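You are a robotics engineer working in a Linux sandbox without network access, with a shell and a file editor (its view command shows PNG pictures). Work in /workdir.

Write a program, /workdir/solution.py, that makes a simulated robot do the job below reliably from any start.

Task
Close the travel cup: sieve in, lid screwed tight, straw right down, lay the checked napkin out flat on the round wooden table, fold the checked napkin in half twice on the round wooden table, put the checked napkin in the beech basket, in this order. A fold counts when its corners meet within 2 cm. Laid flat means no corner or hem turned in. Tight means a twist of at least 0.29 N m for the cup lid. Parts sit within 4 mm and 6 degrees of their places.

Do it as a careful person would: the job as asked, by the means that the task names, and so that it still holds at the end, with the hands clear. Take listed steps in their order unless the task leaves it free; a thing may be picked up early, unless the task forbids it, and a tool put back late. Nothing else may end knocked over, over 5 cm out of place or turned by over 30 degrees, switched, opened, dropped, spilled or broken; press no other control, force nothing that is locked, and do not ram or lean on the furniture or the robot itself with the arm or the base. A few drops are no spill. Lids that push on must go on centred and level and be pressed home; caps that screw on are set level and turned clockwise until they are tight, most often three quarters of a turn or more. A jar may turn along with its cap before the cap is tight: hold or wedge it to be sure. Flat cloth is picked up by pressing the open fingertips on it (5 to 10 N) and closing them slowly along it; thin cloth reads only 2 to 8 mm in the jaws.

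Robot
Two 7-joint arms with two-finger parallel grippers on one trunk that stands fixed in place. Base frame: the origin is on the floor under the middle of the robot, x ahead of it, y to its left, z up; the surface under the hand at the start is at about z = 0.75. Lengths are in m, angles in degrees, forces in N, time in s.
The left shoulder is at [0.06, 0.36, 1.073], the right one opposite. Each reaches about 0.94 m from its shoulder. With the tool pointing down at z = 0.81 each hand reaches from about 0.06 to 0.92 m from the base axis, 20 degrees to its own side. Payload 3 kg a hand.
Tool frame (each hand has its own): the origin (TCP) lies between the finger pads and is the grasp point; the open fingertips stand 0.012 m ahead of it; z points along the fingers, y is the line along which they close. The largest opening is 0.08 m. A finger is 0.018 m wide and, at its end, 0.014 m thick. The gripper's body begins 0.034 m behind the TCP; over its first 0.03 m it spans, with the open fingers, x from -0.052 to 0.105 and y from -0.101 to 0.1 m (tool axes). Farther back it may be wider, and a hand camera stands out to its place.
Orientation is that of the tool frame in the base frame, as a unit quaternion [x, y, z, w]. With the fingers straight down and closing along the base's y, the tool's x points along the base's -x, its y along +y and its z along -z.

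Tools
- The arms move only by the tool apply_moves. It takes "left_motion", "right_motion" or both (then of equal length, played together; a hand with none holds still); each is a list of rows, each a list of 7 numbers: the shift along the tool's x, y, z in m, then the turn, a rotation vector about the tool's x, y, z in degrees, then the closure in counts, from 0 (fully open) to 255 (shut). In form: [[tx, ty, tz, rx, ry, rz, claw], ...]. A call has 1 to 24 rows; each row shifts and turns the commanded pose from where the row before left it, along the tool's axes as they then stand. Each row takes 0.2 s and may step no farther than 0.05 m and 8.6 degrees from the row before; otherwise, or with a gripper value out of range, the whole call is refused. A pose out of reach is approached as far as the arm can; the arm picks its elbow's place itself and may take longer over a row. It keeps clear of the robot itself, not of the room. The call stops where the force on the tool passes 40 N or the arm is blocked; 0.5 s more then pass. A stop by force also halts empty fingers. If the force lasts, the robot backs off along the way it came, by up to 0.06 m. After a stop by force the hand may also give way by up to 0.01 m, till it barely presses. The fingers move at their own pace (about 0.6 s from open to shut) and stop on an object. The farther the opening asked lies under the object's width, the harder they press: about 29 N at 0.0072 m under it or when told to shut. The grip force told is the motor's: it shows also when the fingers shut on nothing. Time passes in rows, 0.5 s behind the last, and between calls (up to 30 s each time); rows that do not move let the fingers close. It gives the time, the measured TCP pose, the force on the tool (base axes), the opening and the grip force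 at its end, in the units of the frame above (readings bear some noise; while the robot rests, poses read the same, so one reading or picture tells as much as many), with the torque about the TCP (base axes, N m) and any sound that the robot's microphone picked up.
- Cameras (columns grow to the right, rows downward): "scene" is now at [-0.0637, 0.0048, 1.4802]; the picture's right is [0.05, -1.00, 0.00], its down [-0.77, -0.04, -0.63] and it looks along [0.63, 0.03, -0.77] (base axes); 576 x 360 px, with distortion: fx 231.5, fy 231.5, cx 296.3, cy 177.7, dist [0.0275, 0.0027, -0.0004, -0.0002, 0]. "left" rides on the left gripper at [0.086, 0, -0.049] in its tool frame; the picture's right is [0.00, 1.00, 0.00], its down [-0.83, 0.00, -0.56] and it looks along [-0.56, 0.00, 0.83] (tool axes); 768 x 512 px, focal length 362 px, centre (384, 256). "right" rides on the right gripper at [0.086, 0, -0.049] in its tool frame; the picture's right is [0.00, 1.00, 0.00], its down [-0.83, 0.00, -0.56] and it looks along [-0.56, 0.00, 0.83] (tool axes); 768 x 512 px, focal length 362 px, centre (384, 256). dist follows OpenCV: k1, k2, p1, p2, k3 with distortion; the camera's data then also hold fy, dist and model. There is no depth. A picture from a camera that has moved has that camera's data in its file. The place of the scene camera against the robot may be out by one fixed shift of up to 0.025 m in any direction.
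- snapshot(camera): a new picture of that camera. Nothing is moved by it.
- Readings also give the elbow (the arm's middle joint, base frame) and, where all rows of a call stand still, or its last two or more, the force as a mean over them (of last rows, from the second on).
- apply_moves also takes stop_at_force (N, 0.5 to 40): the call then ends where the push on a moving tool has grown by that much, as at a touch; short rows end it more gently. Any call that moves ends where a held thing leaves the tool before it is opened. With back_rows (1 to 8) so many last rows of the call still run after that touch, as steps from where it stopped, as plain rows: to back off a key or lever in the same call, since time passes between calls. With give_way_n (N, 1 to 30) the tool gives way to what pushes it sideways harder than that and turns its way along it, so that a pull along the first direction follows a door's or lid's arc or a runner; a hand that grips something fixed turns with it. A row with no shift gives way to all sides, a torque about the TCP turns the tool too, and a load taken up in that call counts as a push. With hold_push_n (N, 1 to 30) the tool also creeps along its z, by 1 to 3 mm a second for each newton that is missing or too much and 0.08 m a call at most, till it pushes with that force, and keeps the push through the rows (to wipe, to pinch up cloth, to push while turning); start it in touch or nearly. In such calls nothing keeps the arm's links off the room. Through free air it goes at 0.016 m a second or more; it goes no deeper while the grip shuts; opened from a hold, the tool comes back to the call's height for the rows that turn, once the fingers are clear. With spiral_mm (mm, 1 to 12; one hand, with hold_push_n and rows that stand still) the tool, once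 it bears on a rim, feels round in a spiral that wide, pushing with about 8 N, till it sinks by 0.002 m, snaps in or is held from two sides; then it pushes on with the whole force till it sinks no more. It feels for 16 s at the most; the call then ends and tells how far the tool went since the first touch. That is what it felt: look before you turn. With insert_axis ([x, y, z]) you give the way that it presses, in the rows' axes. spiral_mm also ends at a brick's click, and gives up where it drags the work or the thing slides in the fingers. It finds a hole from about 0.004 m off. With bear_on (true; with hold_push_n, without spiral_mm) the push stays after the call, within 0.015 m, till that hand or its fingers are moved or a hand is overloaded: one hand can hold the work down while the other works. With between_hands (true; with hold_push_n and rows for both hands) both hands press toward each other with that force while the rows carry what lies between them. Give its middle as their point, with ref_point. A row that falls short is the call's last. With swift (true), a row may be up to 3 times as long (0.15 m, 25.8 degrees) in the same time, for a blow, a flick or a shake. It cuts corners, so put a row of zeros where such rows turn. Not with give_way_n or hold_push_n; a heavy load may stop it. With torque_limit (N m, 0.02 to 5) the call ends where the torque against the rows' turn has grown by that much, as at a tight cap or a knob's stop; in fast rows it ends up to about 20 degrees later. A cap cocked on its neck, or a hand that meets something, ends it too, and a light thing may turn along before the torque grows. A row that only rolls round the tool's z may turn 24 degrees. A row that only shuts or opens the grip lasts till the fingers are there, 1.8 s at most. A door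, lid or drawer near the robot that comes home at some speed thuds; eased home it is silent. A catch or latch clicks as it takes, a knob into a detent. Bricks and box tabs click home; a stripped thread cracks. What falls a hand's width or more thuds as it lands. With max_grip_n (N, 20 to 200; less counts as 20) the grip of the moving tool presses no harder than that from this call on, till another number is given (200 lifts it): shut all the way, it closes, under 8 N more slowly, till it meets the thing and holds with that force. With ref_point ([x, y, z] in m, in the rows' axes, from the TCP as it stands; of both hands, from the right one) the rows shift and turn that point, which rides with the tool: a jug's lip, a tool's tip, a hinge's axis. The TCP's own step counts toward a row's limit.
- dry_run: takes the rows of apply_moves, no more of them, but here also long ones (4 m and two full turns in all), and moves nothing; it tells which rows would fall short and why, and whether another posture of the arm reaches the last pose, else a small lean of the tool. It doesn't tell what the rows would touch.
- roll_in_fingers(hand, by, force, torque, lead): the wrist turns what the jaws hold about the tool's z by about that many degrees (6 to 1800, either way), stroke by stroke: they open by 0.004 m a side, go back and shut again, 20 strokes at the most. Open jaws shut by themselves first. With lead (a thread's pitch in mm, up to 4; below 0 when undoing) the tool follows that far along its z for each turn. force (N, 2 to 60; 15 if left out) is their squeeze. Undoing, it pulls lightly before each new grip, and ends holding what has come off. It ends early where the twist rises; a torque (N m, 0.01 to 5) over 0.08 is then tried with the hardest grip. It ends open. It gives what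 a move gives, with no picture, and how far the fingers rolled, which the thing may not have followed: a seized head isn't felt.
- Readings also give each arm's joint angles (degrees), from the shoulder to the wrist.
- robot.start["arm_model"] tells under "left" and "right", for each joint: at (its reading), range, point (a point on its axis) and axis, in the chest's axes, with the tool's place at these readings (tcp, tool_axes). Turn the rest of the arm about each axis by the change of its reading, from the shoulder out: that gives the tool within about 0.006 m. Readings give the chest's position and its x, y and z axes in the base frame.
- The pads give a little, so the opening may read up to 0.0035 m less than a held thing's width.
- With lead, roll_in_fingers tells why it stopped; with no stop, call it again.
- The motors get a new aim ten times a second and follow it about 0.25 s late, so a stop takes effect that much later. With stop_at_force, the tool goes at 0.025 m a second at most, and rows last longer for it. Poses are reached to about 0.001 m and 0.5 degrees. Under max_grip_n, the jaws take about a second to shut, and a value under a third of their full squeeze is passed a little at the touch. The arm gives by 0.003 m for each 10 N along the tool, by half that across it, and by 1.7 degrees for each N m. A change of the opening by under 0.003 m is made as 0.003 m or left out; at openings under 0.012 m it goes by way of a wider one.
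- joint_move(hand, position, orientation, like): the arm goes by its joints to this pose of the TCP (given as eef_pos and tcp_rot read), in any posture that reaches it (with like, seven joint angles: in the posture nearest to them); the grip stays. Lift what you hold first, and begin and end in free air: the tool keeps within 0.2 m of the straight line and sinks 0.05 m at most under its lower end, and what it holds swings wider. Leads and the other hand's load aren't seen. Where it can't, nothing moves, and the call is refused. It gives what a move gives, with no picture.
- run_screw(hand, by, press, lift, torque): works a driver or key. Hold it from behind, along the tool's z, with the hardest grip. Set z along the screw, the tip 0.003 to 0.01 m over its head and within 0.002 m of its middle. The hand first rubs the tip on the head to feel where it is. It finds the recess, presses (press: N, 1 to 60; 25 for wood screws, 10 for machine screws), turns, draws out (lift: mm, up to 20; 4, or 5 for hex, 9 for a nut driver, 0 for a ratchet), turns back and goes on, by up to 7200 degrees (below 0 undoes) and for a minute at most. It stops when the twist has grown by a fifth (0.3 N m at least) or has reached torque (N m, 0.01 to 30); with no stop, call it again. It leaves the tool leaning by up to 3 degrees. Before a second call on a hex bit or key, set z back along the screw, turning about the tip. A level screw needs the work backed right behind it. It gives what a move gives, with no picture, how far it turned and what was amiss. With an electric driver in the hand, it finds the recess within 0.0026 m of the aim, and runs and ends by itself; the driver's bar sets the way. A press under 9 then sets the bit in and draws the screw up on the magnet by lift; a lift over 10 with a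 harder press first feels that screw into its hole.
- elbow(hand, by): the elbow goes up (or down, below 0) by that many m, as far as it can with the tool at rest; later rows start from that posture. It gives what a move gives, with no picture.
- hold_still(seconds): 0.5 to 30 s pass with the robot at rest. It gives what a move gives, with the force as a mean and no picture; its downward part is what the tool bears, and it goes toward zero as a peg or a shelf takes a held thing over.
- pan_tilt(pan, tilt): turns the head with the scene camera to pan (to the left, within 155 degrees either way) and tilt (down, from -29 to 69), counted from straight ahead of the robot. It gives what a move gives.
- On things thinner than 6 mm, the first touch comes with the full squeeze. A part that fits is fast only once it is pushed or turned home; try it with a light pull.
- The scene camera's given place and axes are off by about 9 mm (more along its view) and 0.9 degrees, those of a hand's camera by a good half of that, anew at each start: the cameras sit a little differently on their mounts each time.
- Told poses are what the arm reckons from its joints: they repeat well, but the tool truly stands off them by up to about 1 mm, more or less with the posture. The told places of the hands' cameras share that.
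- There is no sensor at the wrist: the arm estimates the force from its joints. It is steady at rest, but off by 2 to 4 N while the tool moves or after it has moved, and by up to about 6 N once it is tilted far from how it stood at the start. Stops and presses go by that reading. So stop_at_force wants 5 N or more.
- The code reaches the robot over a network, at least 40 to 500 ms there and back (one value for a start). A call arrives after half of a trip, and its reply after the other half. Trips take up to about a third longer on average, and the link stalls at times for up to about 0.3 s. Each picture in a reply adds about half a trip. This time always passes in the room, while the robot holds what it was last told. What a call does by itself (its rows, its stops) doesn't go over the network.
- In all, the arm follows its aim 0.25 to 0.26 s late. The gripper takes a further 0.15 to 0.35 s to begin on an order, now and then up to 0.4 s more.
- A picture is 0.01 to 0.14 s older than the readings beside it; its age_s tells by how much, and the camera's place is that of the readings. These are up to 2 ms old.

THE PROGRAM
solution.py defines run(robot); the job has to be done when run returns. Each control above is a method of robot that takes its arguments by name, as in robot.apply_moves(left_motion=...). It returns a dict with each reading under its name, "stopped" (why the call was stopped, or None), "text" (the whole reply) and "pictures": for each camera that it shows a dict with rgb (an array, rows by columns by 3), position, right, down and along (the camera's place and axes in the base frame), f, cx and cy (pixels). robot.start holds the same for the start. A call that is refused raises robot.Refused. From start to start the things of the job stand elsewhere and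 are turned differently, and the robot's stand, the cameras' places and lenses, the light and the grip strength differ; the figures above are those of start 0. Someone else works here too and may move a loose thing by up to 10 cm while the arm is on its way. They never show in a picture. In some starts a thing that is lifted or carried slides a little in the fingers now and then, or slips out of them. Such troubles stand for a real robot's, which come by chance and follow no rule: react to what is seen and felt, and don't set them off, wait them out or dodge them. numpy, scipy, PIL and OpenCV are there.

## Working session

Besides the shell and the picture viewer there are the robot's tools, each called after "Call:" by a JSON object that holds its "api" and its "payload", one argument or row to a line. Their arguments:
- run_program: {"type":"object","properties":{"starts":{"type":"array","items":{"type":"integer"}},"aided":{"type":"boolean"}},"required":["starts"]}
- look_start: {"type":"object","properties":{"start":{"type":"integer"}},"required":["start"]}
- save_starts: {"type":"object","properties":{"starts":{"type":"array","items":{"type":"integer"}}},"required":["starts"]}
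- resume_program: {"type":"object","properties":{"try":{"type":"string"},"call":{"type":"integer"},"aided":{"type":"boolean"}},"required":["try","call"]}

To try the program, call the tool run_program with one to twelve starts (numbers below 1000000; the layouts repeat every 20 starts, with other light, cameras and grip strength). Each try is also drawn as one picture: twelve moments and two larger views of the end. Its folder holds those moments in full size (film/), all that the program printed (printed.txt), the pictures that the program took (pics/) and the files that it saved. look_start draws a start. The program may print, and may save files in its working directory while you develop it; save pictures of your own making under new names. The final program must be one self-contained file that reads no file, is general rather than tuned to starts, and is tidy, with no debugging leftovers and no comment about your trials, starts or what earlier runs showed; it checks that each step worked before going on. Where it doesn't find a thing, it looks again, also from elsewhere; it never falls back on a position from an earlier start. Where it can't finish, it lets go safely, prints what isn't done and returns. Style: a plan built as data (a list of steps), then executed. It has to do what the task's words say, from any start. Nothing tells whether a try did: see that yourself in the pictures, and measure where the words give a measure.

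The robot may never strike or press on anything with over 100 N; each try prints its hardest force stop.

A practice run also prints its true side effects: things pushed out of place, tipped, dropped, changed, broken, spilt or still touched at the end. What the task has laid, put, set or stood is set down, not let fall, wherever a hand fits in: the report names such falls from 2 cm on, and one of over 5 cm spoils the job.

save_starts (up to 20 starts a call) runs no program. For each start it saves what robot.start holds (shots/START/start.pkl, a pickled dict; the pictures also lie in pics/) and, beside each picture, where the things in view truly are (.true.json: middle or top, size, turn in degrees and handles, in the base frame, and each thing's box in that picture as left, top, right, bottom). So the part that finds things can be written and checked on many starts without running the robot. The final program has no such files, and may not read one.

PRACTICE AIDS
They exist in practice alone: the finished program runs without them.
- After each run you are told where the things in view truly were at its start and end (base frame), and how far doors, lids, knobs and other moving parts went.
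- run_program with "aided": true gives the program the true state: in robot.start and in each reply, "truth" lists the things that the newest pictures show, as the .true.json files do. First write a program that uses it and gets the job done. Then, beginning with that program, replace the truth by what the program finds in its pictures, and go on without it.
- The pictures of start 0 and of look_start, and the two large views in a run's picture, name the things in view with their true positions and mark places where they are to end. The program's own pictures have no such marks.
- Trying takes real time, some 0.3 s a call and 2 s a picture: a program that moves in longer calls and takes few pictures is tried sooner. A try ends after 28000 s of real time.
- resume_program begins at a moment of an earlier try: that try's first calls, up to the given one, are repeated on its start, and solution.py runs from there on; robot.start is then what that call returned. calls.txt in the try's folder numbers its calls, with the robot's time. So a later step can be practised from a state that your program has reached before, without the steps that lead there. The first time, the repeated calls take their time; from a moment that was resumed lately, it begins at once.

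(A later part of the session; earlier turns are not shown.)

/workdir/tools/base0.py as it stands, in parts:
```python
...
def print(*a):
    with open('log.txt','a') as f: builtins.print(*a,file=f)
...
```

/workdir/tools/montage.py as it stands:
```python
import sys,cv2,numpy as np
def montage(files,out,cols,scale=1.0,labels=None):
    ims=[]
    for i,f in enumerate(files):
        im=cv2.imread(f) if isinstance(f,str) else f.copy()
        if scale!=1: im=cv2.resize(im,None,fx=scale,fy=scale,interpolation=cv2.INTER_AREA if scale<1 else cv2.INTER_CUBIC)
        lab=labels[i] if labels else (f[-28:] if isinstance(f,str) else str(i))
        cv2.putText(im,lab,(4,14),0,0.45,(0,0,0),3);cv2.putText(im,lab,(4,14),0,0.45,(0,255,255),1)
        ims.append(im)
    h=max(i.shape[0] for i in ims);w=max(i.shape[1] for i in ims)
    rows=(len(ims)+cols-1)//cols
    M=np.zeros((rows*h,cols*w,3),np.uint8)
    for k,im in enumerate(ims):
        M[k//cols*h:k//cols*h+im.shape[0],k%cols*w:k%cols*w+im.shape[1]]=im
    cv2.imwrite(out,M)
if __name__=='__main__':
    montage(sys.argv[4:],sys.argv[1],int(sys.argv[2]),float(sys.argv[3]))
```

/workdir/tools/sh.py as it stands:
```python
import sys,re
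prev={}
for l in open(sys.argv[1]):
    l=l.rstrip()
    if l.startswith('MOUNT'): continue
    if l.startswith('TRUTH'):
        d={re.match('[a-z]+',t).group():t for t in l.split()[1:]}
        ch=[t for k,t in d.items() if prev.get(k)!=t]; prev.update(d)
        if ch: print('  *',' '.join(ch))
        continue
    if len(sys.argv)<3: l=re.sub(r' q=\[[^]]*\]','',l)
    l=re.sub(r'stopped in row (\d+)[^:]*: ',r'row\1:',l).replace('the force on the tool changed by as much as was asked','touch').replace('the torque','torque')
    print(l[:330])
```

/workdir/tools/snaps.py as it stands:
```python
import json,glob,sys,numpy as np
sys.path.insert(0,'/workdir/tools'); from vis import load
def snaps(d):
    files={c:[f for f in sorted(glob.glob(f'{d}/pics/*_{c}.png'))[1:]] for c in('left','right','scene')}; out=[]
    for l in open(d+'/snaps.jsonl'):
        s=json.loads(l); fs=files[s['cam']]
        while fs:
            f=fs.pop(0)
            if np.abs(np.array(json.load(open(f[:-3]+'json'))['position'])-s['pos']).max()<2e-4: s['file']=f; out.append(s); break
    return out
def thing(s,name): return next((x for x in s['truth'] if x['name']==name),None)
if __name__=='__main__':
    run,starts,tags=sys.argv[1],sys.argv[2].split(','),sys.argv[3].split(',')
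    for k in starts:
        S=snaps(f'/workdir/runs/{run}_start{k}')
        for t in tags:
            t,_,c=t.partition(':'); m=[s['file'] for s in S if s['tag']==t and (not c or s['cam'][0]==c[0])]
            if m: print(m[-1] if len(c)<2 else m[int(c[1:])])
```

View /workdir/tmp/m.png

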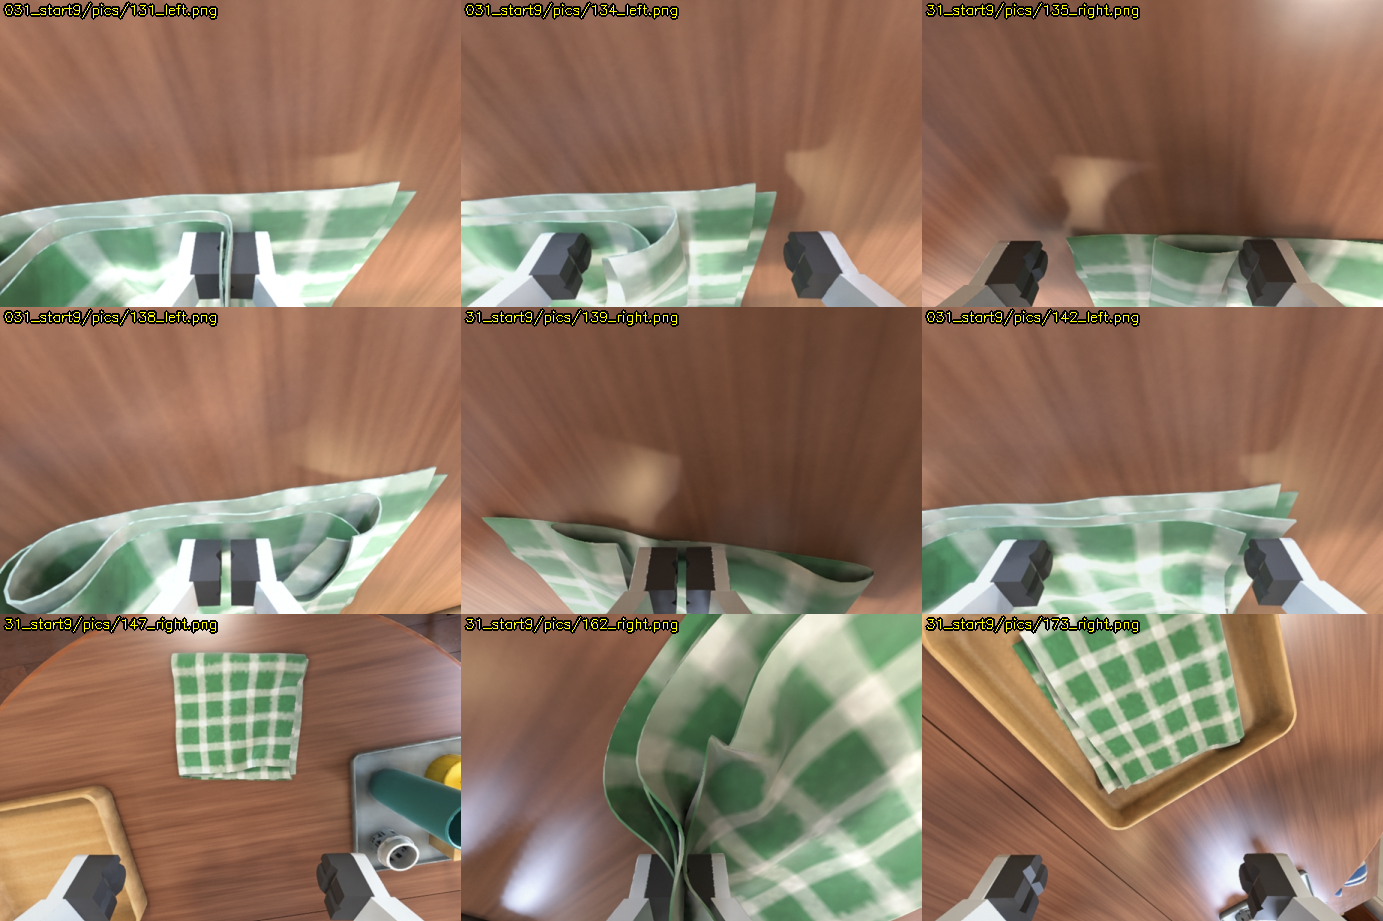

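```bash
cd /workdir; python3 tools/sh.py runs/031_start9/log.txt | cut -c1-150 | sed -n '8,21p'; grep NAP runs/031_start9/log.txt | grep -v " right" | cut -c1-120; grep "NAP b\|NAP fold2\|NAP packet" runs/031_start9/log.txt; python3 tools/montage.py tmp/m.png 2 0.8 $(python3 tools/snaps.py 031 9 scooped2:l,scooped2:r,dragged,carry 2>/dev/null) || ls runs/031_start9/pics/*.png
```

```text
t=187.7 r [0.4726,-0.3435,0.7667] az=258 e=[-0.2,0.3,-0.3][-0.2,-0.5,0.0] F=[0.8,-0.5,1.3] T=0.15 w=0.0795 g=0.1
t=187.7 l [0.5087,-0.2018,0.7674] az=79 e=[-0.2,0.1,0.4][0.3,-0.4,0.1] F=[-1.9,-0.2,-0.1] T=-0.04 w=0.0799 g=0.1
t=189.4 r [0.4728,-0.3431,0.7632] az=258 e=[0.0,0.7,-3.8][-0.2,-0.8,0.2] F=[1.2,-2.6,11.4] T=0.22 w=0.0795 g=0.7
t=189.4 l [0.5087,-0.2019,0.7634] az=79 e=[-0.2,0.0,-3.6][0.1,-0.7,0.3] F=[-2.8,1.8,9.1] T=-0.09 w=0.0799 g=0.1
t=190.6 r [0.4753,-0.3442,0.7635] az=258 e=[-34.2,7.1,3.0][-0.2,-0.5,0.3] F=[1.5,-1.4,0.9] T=0.02 w=0.0714 g=3.2 row3:the force on the tool passed its
t=190.6 l [0.509,-0.2028,0.7635] az=78 e=[-36.8,6.7,2.8][-0.1,-0.8,0.3] F=[-1.8,-1.1,2.8] T=-0.1 w=0.0636 g=0.0 row3:the force on the tool passed its 
SAY stop
t=192.1 r [0.4791,-0.3439,0.7629] az=258 e=[-28.7,6.9,-0.6][0.0,-0.4,0.1] F=[-11.7,0.8,14.4] T=-0.05 w=0.0525 g=7.9 row4:the force on the tool passed 
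t=192.1 l [0.5138,-0.2048,0.7634] az=78 e=[-23.9,3.9,-0.1][-0.2,0.2,-0.3] F=[-1.2,-0.8,2.0] T=-0.06 w=0.0485 g=0.1 row4:the force on the tool passed i
SAY stop
t=196.1 r [0.5026,-0.349,0.763] az=259 e=[0.2,-0.4,0.1][0.5,0.4,0.0] F=[-2.0,-0.2,12.2] T=-0.03 w=0.0033 g=20.3
t=196.1 l [0.535,-0.211,0.7637] az=78 e=[-0.1,-1.9,0.3][-0.2,0.2,-0.4] F=[-2.9,-0.2,10.4] T=0.09 w=0.0033 g=17.7
t=197.6 r [0.5026,-0.3493,0.778] az=258 e=[0.2,-0.7,0.0][0.1,0.3,-0.2] F=[-2.0,-1.4,-0.7] T=-0.12 w=0.0026 g=37.2
t=197.6 l [0.5349,-0.2094,0.7753] az=78 e=[-0.3,-0.2,-2.7][-0.2,-0.3,0.2] F=[-0.5,-1.3,0.7] T=0.11 w=0.003 g=36.6
NAP scooped2 left [[488,-243,771],[738,-303,751],[744,-310,751],[486,-251,772]] 0.42 0.798
NAP dragged left [[320,-210,773],[580,-276,751],[587,-283,751],[319,-218,775]] 0.43 0.801
NAP pinned left [[510,-265,762],[575,-271,751],[583,-278,751],[509,-273,763]] 0.26 0.788
NAP open left [[525,-268,771],[575,-271,751],[582,-277,751],[520,-274,768]] 0.26 0.776
NAP pin2 left [[526,-268,770],[575,-271,751],[582,-277,751],[520,-272,766]] 0.26 0.775
NAP spread left [[575,-279,760],[573,-269,751],[580,-276,751],[556,-279,762]] 0.26 0.782
NAP carry left [[496,-414,1008],[497,-396,969],[501,-399,980],[492,-410,1007]] 0.11 1.008
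NAP before2 right [[427,-228,751],[752,-296,751],[758,-303,751],[431,-234,751]] 0.51 0.767
NAP fold2 right [[575,-279,761],[573,-269,751],[580,-276,751],[557,-279,762]] 0.27 0.773
NAP packet right [[604,-301,761],[600,-292,751],[609,-296,751],[586,-304,763]] 0.27 0.772
NAP basket right [[747,-582,773],[740,-572,756],[741,-580,760],[728,-580,780]] 0.26 0.78
runs/031_start9/pics/111_scene.png
runs/031_start9/pics/113_right.png
runs/031_start9/pics/123_left.png
runs/031_start9/pics/125_right.png
runs/031_start9/pics/127_left.png
runs/031_start9/pics/131_left.png
runs/031_start9/pics/132_right.png
runs/031_start9/pics/134_left.png
runs/031_start9/pics/135_right.png
runs/031_start9/pics/138_left.png
runs/031_start9/pics/139_right.png
runs/031_start9/pics/142_left.png
runs/031_start9/pics/143_right.png
runs/031_start9/pics/147_right.png
runs/031_start9/pics/154_right.png
runs/031_start9/pics/162_right.png
runs/031_start9/pics/165_left.png
runs/031_start9/pics/169_right.png
runs/031_start9/pics/173_right.pngTraceback (most recent call last):
  File "/workdir/tools/montage.py", line 17, in <module>
    montage(sys.argv[4:],sys.argv[1],int(sys.argv[2]),float(sys.argv[3]))
    ~~~~~~~^^^^^^^^^^^^^^^^^^^^^^^^^^^^^^^^^^^^^^^^^^^^^^^^^^^^^^^^^^^^^^
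  File "/workdir/tools/montage.py", line 10, in montage
    h=max(i.shape[0] for i in ims);w=max(i.shape[1] for i in ims)
ValueError: max() iterable argument is empty
```

```bash
cd /workdir; cat tmp/cal2.py; cat tools/vis.py; cat tmp/e9.py; cat tools/fake.py; cat runs/021_start9/pics/0*_right.json | head -c 700
```

```text
import sys,glob,re,time,itertools; sys.path.insert(0,'/workdir/tools'); sys.path.insert(0,'/workdir/tmp')
from vis import *
from cal import axes,fixed,rays,bore,tri
from scipy.spatial.transform import Rotation as Rot
from scipy.optimize import least_squares
from scipy.sparse import coo_matrix
from scipy.sparse.csgraph import connected_components
def tracks(cs):
    sift=cv2.SIFT_create(2500,contrastThreshold=0.008,edgeThreshold=20,enable_precise_upscale=True)
    F=[]
    for c in cs:
        k,d=sift.detectAndCompute(cv2.cvtColor(c['rgb'],cv2.COLOR_RGB2GRAY),None); F.append((np.array([p.pt for p in k]),np.sqrt(d/d.sum(1)[:,None])))
    first=np.cumsum([0]+[len(f[0]) for f in F]); links=[]
    for i,j in itertools.combinations(range(len(cs)),2):
        m=np.array([(p.queryIdx,p.trainIdx) for p,q in cv2.BFMatcher().knnMatch(F[i][1],F[j][1],k=2) if p.distance<0.8*q.distance])
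        a,b=F[i][0][m[:,0]],F[j][0][m[:,1]]
        t=cs[j]['position']-cs[i]['position']; p,q=rays(cs[i],a),rays(cs[j],b); n,k=np.cross(t,p),np.cross(t,q)
        ok=(np.abs((n*q).sum(1))/np.sqrt((n*n).sum(1)+(k*k).sum(1))<0.05)&(np.linalg.norm(a-b,axis=1)>5)&((n*np.cross(p,q)).sum(1)>0)
        links.append(m[ok]+[first[i],first[j]])
    L=np.vstack(links); lab=connected_components(coo_matrix((np.ones(len(L)),L.T),shape=(first[-1],)*2),directed=False)[1]
    view=np.repeat(np.arange(len(cs)),np.diff(first)); uv=np.vstack([f[0] for f in F])
    cnt=np.bincount(lab); uniq=np.bincount(np.unique(lab*len(cs)+view)//len(cs))
    ok=((cnt>=2)&(cnt==uniq))[lab]
    return view[ok],np.unique(lab[ok],return_inverse=True)[1],uv[ok]
def calibrate(cs,T,loose=False):
    view,lab,uv=T; N=len(cs)
    P0=np.array([c['position'] for c in cs]); A0=np.array([axes(c) for c in cs])
    xy=(uv+0.5-[384,256])/362.5
    def miss(x,view,lab,xy):
        X=x[:6]+(x[6:].reshape(N,6) if len(x)>6 else np.zeros((N,6)))
        P=(P0+np.einsum('nij,nj->ni',A0,X[:,:3]))[view]; A=(A0@Rot.from_rotvec(X[:,3:]).as_matrix())[view]
        d=np.einsum('nij,nj->ni',A,np.c_[xy,np.ones(len(xy))]); d/=np.linalg.norm(d,axis=1)[:,None]
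        M=np.eye(3)-d[:,:,None]*d[:,None,:]; S=np.zeros((lab.max()+1,3,3))+1e-9*np.eye(3); b=np.zeros((lab.max()+1,3))
        np.add.at(S,lab,M); np.add.at(b,lab,np.einsum('nij,nj->ni',M,P))
        Q=np.einsum('nji,nj->ni',A,np.linalg.solve(S,b[...,None])[...,0][lab]-P)
        return 362.5*(Q[:,:2]/Q[:,2:]-xy)
    x=np.zeros(6); prior=np.array([0.005]*3+[0.01]*3)
    for gate in (20,4,2):
        e=np.linalg.norm(miss(x,view,lab,xy),axis=1); worst=np.zeros(lab.max()+1); np.maximum.at(worst,lab,e); k=(worst<gate)[lab]
        if gate==2 and loose: x=np.r_[x,np.zeros(6*N)]; prior=np.r_[prior,np.tile([0.0004]*3+[0.0015]*3,N)]
        r=least_squares(lambda x:np.r_[miss(x,view[k],lab[k],xy[k]).ravel(),0.5*x/prior],x,loss='soft_l1' if gate==2 else 'cauchy',f_scale=gate/4,x_scale=prior,max_nfev=15); x=r.x
    sd=np.sqrt(np.diag(np.linalg.inv(r.jac.T@r.jac)))*0.5
    return x,k.sum(),np.median(np.abs(r.fun[:-len(x)])),sd[:6]
def fromtcp(c,p,q):
    R=Rot.from_quat(q).as_matrix(); return dict(c,position=p+R@[0.086,0,-0.049],right=R[:,1],down=R@[-0.827,0,-0.5622],along=R@[-0.5622,0,0.827])
if __name__=='__main__':
  for s,O in ((0,(0,0,0)),(2,(0,0,0)),(1,(.05,.1,0)),(15,(.1,0,0))):
    cs=[load(f) for f in sorted(glob.glob(f'runs/009_start{s}/pics/*_right.png'))[1:9]]
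    ps=[[np.array(eval(x)) for x in re.findall(r'\[[^]]*,[^]]*\]',l)] for l in open(f'runs/009_start{s}/log.txt') if l.startswith('MOUNT')]
    t=time.time(); T=tracks(cs); print(s,len(T[0]),round(time.time()-t,1))
    for name,v,loose in (('told',cs,0),('tcp ',[fromtcp(c,*p) for c,p in zip(cs,ps)],0),('toldL',cs,1)):
        t=time.time(); x,n,e,sd=calibrate(v,T,loose); v=[fixed(c,x) for c in v]
        P=np.array([.611,-.054,.794])+O; uv=[bore(c,P) if i in(0,3,5) else None for i,c in enumerate(v)]; Q=tri(v,uv)
        print('  ',name,np.round(x[:6]*1000,1),n,round(e,3),np.round(sd*1000,2),'lid',np.round((Q-P)*1000,1),round(time.time()-t,1),np.round(x[6:].reshape(-1,6).std(0)*1000,2) if loose else '')
import json,cv2,numpy as np,glob,os,sys
sys.path.insert(0,os.path.dirname(__file__))
from montage import montage
np.set_printoptions(precision=4,suppress=True,linewidth=160)
def load(f):
    d=json.load(open(f.replace('.png','.json')))
    d={k:(np.array(v) if isinstance(v,list) else v) for k,v in d.items()}
    d['rgb']=cv2.imread(f)[:,:,::-1].copy(); return d
def project(c,P):
    D=np.asarray(P,float)-c['position']; z=D@c['along']; x=D@c['right']/z; y=D@c['down']/z
    if 'dist' in c:
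        k1,k2,p1,p2,k3=c['dist']; r=x*x+y*y; g=1+k1*r+k2*r*r+k3*r**3
        x,y=x*g+2*p1*x*y+p2*(r+2*x*x),y*g+p1*(r+2*y*y)+2*p2*x*y
    return np.stack([c['cx']+c['f']*x,c['cy']+c.get('fy',c['f'])*y],-1)
def ortho(c,x0=0.3,x1=0.85,y0=-0.8,y1=0.0,z=0.75,res=0.001,grid=True):
    X,Y=np.meshgrid(np.arange(x1,x0,-res),np.arange(y1,y0,-res),indexing='ij')
    P=np.stack([X,Y,np.full_like(X,z)],-1)
    uv=project(c,P).astype(np.float32)-0.5
    uv[((P-c['position'])@c['along'])<0.01]=-9
    im=cv2.remap(c['rgb'][:,:,::-1].copy(),uv[...,0],uv[...,1],cv2.INTER_LINEAR)
    if grid:
        for x in np.arange(np.ceil(x0/0.05)*0.05,x1,0.05):
            r=int(round((x1-x)/res)); cv2.putText(im,f'{x:.2f}',(2,r),0,0.35,(255,255,0),1)
            for y in np.arange(np.ceil(y0/0.05)*0.05,y1,0.05):
                cc=int(round((y1-y)/res)); cv2.drawMarker(im,(cc,r),(255,255,0),cv2.MARKER_CROSS,5)
                cv2.putText(im,f'{y:.2f}',(cc-16,im.shape[0]-4),0,0.33,(255,255,0),1)
    return im
def lastrun(k=1): return sorted(glob.glob('/workdir/runs/*'))[-k]
def run(robot):
    b=Bot(robot); H='right'; t0=time.time()
    O=np.array(truth(robot.start,'round wooden table')['top'])-[0.833,-0.381,0.75]
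    def at(*p): return O+np.array(p)
    say=lambda *a: builtins.print(*a,end='; ')
    go=lambda *w,**k: b.go(H,*w,**k)
    W={}; tilt={}
    def note(r):
        for x in r['truth']:
            k=x['name'].split()[-1]
            if k in('cup','sieve','lid','straw','tray'): W[k]=np.array(x['centre']); tilt[k]=x['tilt']
        log('TRUTH',' '.join(f"{x['name'].split()[-1]}{np.round((x['centre']-O)*1000).astype(int).tolist()}t{x.get('tilt')}y{x.get('yaw'):.0f}".replace(', ',',') for x in r['truth'] if x['name'].split()[-1] in W))
    def see(c='right'):
        r=robot.snapshot(camera=c); note(r); p=r['pictures'][c]; R=b.rot(H)
        if c==H: log('MOUNT',R.T@(np.array(p['position'])-b.pos(H)),R.T@p['along'],b.last[H+'_eef_pos'],b.last[H+'_tcp_rot'])
    note(robot.start)
    SIZE={'cup':(0.027,0.06),'sieve':(0.027,0.02),'lid':(0.031,0.02),'straw':(0.004,0.095)}
    def others(k): return np.vstack([post(W[j],r,W[j][2]-h,W[j][2]+h) for j,(r,h) in SIZE.items() if j!=k]+([post(block,0.02,0.75,0.794)] if k!='straw' else []))
    block=W['straw'].copy()
    def pick(k,dz,w,held,grip,top,like):
        for n in range(4):
            if tilt[k]>10: say(k,'lies',tilt[k],W[k]-O); see('scene'); raise StopIteration
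            P=W[k].copy(); c,az,lean=best_grasp(H,P+dz*Z,w,others(k),0.045 if k=='straw' else 0.15,like); log('GRASP',k,c,az,lean)
            safe=max(0.95,P[2]+SIZE[k][1]+0.022)
            go(dict(z=max(b.aim[H][2],0.97)) if b.aim[H][2]<0.965 else {},dict(p=P[:2],z=safe,az=az,lean=lean,w=w)); see()
            def moved():
                d=np.linalg.norm((W[k]-P)[:2])
                if d>0.003: say(k,'moved',np.round((W[k]-P)*1000),'at z',b.pos(H)[2])
                return d>0.003
            if moved(): continue
            if k!='straw':
                stop=go(dict(z=P[2]+SIZE[k][1]+0.025)); see()
                if moved() or stop: continue
            stop=go(dict(z=P[2]+dz),stop_at_force=7); see()
            if moved() or stop: say(stop); continue
            go(dict(w=0),max_grip_n=grip)
            if abs(b.width(H)-held)>0.003: say(k,'width',b.width(H)); go(dict(w=w)); go(dict(z=0.97)); see(); continue
            stop=go(dict(d=0.045*Z),step=0.015) or (go(dict(z=top)) if k!='straw' else go(dict(p=0.7*P[:2]+0.3*W['cup'][:2],z=1.02),dict(p=0.5*P[:2]+0.5*W['cup'][:2],z=top)))
            if not stop: see(); stop=go(dict(p=W['cup'][:2],az=like if k=='lid' else az,lean=np.linalg.norm(lean)*np.sign(lean@u(az)[:2])*u(like if k=='lid' else az)))
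            if not stop and b.width(H)>0.002: return
            say(k,'lost at',b.pos(H)-O); go(dict(w=0.08)); go(look(at(0.64,-0.1,0.8),0.29,200,(0,0),15)); see(); see('scene'); say('now',W[k]-O,tilt[k])
        raise StopIteration
    def over(k,z):
        see(); off=W[k]-b.pos(H); say(k,'off',np.round(off*1000),tilt[k]); go(dict(p=(W['cup']-off)[:2],z=z)); see()
        if np.linalg.norm((W[k]-W['cup'])[:2])>0.0025: say('again',np.round((W[k]-W['cup'])*1000)); go(dict(d=(W['cup']-W[k])*[1,1,0]))
    try:
        b.go('left',dict(p=at(0.45,0.2,1.05)))
        for tgt,dist,az,t in(((0.62,-0.1,0.8),0.29,115,0),((0.62,-0.24,0.8),0.29,115,0),((0.6,-0.3,0.78),0.25,200,-20),((0.62,-0.14,0.8),0.29,200,-20),((0.55,-0.2,0.8),0.33,200,10),((0.62,-0.1,0.8),0.29,290,0),((0.56,-0.26,0.78),0.29,300,0),((0.62,-0.16,0.8),0.3,350,-10)):
            go(look(at(*tgt),dist,az,t*u(az)[:2],15)); see()
        pick('sieve',0.0205,0.07,0.0453,20,0.94,320); over('sieve',0.925)
        go(dict(z=0.87),step=0.01,stop_at_force=7); say('z',b.pos(H)[2])
        go(dict(w=0.07)); go(dict(z=0.97)); see()
        pick('lid',0.005,0.08,0.0603,200,0.95,350); over('lid',0.925)
        go(dict(z=0.87),step=0.01,stop_at_force=7); say('z',b.pos(H)[2]); go(dict(w=0.08)); see()
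        C=W['cup']*[1,1,0]+0.818*Z; az=-10
        b.go('left',dict(p=at(0.47,0.12,1.0),az=60,lean=85*u(60)),dict(p=C-0.12*u(az)+[0,0.05,0.08],az=az,lean=90*u(az)),dict(p=C-0.07*u(az))); see('left')
        stop=b.go('left',dict(p=C),stop_at_force=7); see('left'); see('scene')
        if stop or np.linalg.norm(b.pos('left')-C)>0.004: say('left short',b.pos('left')-C,stop); raise StopIteration
        b.go('left',dict(w=0),max_grip_n=200); see(); say('hold',b.width('left'),b.last['left_grasp_force'])
        z=b.pos(H)[2]
        for k in range(9):
            go(dict(p=W['lid'][:2],z=z,az=380,lean=(0,0)),turn=15); go(dict(w=0))
            done=go(dict(turn=-60,d=-0.0007*Z),turn=3,torque_limit=0.45); z=b.pos(H)[2]; b.show('left'); see()
            if done:
                say('stroke',k,b.last[H+'_ft_torque'][2],done[:90])
                for lim in (0.15,0.15):
                    go(dict(turn=-8),turn=1,torque_limit=lim); b.show('left'); see()
            go(dict(w=0.08))
            if done: break
        go(dict(z=1.0)); b.go('left',dict(w=0.08)); b.go('left',dict(p=C-0.08*u(az)),dict(p=C-0.13*u(az)+0.07*Z)); see()
        pick('straw',0.076,0.04,0.0074,20,1.10,200); over('straw',1.09); see('left')
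        go(dict(z=0.92),step=0.01,stop_at_force=8); say('z',b.pos(H)[2])
        go(dict(w=0.05)); go(dict(d=0.07*Z)); see()
    except StopIteration: say('gave up')
import pickle,numpy as np,sys,glob,json
from scipy.spatial.transform import Rotation as Rot
sys.path.insert(0,'/workdir/tools'); from vis import load
class Fake:
    class Refused(Exception): pass
    def __init__(s,k=0):
        s.start=pickle.load(open(f'/workdir/shots/{k}/start.pkl','rb')); s.start['truth']=json.load(open(f'/workdir/shots/{k}/pics/000_scene.true.json'))['things']; s.st=dict(s.start,stopped=None,text='')
    def apply_moves(s,**k):
        for h in('left','right'):
            if h+'_motion' not in k: continue
            p=np.array(s.st[h+'_eef_pos']); R=Rot.from_quat(s.st[h+'_tcp_rot']); assert 1<=len(k[h+'_motion'])<=24
            for r in k[h+'_motion']:
                assert np.linalg.norm(r[:3])<=0.05 and (np.linalg.norm(r[3:6])<=8.6 or np.linalg.norm(r[3:5])<1e-6),r
                p=p+R.apply(r[:3]); R=R*Rot.from_rotvec(r[3:6],degrees=True)
            s.st[h+'_eef_pos']=p.tolist(); s.st[h+'_tcp_rot']=R.as_quat().tolist(); s.st[h+'_width']=max(0.002,0.08*(1-r[6]/255))
        s.st['time']+=0.5+0.2*len(k[h+'_motion'] if h+'_motion' in k else k['left_motion']); return dict(s.st)
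    def snapshot(s,camera): return dict(text='',pictures={camera:s.pic},truth=s.truth())
{"position": [0.4394, -0.2618, 1.177], "right": [-0.0036, 1.0, -0.0006], "down": [0.8281, 0.0033, 0.5606], "along": [0.5606, 0.0015, -0.8281], "f": 362.5, "cx": 384.0, "cy": 256.0, "age_s": 0.043}{"position": [0.6201, -0.0648, 1.0841], "right": [0.8664, 0.4993, -0.0005], "down": [0.4148, -0.7192, 0.5573], "along": [0.2779, -0.4831, -0.8303], "f": 362.5, "cx": 384.0, "cy": 256.0, "age_s": 0.048}{"position": [0.503, -0.0995, 1.0489], "right": [-0.1748, 0.9846, 0.0044], "down": [0.6444, 0.111, 0.7565], "along": [0.7445, 0.1351, -0.654], "f": 362.5, "cx": 384.0, "cy": 256.0, "age_s": 0.024}{"position": [0.6137, -0.1986, 1.1107], "right": [-0.3436, 0.9391, 0.0003], "down": [0.9106, 0.3331, 0.2448
```

```bash
cd /workdir && python3 - <<'EOF'
import sys; sys.path.insert(0,'tools')
from snaps import *; from montage import montage
S=[s for s in snaps('runs/021_start9') if s['tag']=='cal']
montage([s['file'] for s in S],'tmp/m.png',3,0.6)
print([ (x['name'],{k:v for k,v in x.items() if k!='name'}) for x in S[1]['truth']])
EOF
```

```text
[('travel cup', {'centre': [0.661, -0.091, 0.814], 'size': [0.054, 0.053, 0.12], 'yaw': -90.0, 'tilt': 0, 'foot_top_z': [0.754, 0.874]}), ('pip sieve', {'centre': [0.758, -0.093, 0.773], 'size': [0.054, 0.054, 0.039], 'yaw': -90.0, 'tilt': 0, 'foot_top_z': [0.754, 0.793]}), ('drinking straw', {'centre': [0.761, -0.006, 0.849], 'size': [0.008, 0.008, 0.19], 'yaw': -90.0, 'tilt': 0, 'foot_top_z': [0.754, 0.944]}), ('cup lid', {'centre': [0.661, -0.004, 0.774], 'size': [0.061, 0.061, 0.04], 'yaw': -90.0, 'tilt': 0, 'foot_top_z': [0.754, 0.794]}), ('checked napkin', {'centre': [0.598, -0.329, 0.767], 'corners': [[0.7, -0.27, 0.752], [0.639, -0.216, 0.764], [0.466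, -0.359, 0.751], [0.613, -0.484, 0.751]], 'top_z': 0.801, 'own_corners': [[0.7, -0.27, 0.752], [0.692, -0.36, 0.751], [0.613, -0.484, 0.751], [0.507, -0.289, 0.752]], 'lies_open': 0.32}), ('round wooden table', {'top': [0.883, -0.331, 0.75], 'size': [0.96, 0.96], 'yaw': -90.0}), ('beech basket inside', {'top': [0.701, -0.606, 0.755], 'size': [0.22, 0.22], 'yaw': -90.0}), ('cup tray', {'centre': [0.706, -0.051, 0.772], 'size': [0.18, 0.2, 0.044], 'yaw': -90.0, 'tilt': 0, 'foot_top_z': [0.75, 0.794]})]
```

View /workdir/tmp/m.png

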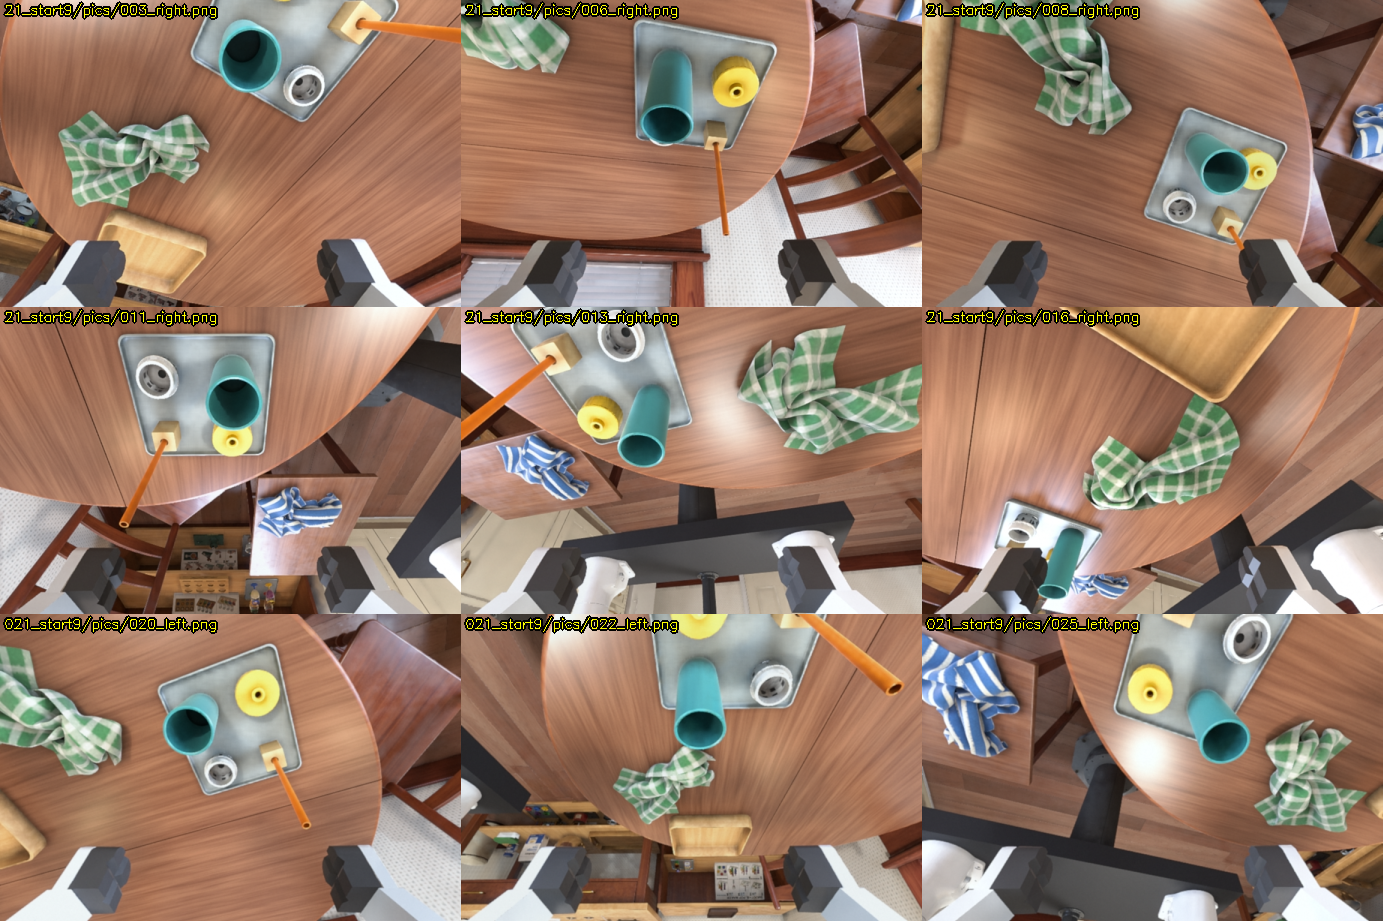

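```bash
cd /workdir && ls && ls tools tmp runs | head -200
```

```text
__pycache__
pics
runs
shots
solution.py
start0
tmp
tools
runs:
002_start0
003_start0
004_start0
004_start2
004_start3
005_start0
005_start11
005_start14
005_start16
005_start2
005_start3
005_start4
005_start6
005_start8
005_start9
006_start0
006_start11
006_start12
006_start13
006_start14
006_start16
006_start2
006_start3
006_start4
006_start6
006_start8
006_start9
007_start0
007_start2
007_start3
007_start6
008_start0
008_start2
008_start3
008_start6
009_start0
009_start1
009_start15
009_start2
010_start0
010_start1
010_start14
010_start15
010_start2
010_start3
010_start4
010_start5
010_start6
010_start8
011_start4
012_start0
012_start1
012_start10
012_start14
012_start15
012_start2
012_start3
012_start4
012_start5
012_start6
012_start8
012_start9
013_start0
013_start1
013_start10
013_start14
013_start15
013_start2
013_start3
013_start4
013_start5
013_start6
013_start8
013_start9
014_start0
014_start1
014_start10
014_start14
014_start15
014_start2
014_start3
014_start4
014_start5
014_start6
014_start8
014_start9
015_start15
016_start15
017_start15
018_start15
019_start0
019_start1
019_start10
019_start14
019_start15
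019_start2
019_start3
019_start4
019_start5
019_start6
019_start8
019_start9
020_start0
020_start1
020_start10
020_start14
020_start15
020_start2
020_start3
020_start4
020_start5
020_start6
020_start8
020_start9
021_start0
021_start1
021_start10
021_start14
021_start15
021_start2
021_start3
021_start4
021_start5
021_start6
021_start8
021_start9
022_start9
023_start9
024_start9
025_start9
026_start9
027_start9
028_start9
029_start9
030_start9
031_start9

tmp:
a.png
b.png
cal.py
cal2.py
cnt15_0
cnt15_1
cnt15_2
cnt16_0
dry
e10.py
e11.py
e12.py
e13.py
e14.py
e15.py
e16.py
e17.py
e18.py
e19.py
e20.py
e21.py
e22.py
e23.py
e7.py
e8.py
e9.py
m.png
m2.png
r19.py
r21.py

tools:
base0.py
base1.py
cloth1.py
cloth2.py
cloth3.py
fake.py
kin.py
last.sh
montage.py
sh.py
short.sh
snaps.py
vis.py
```

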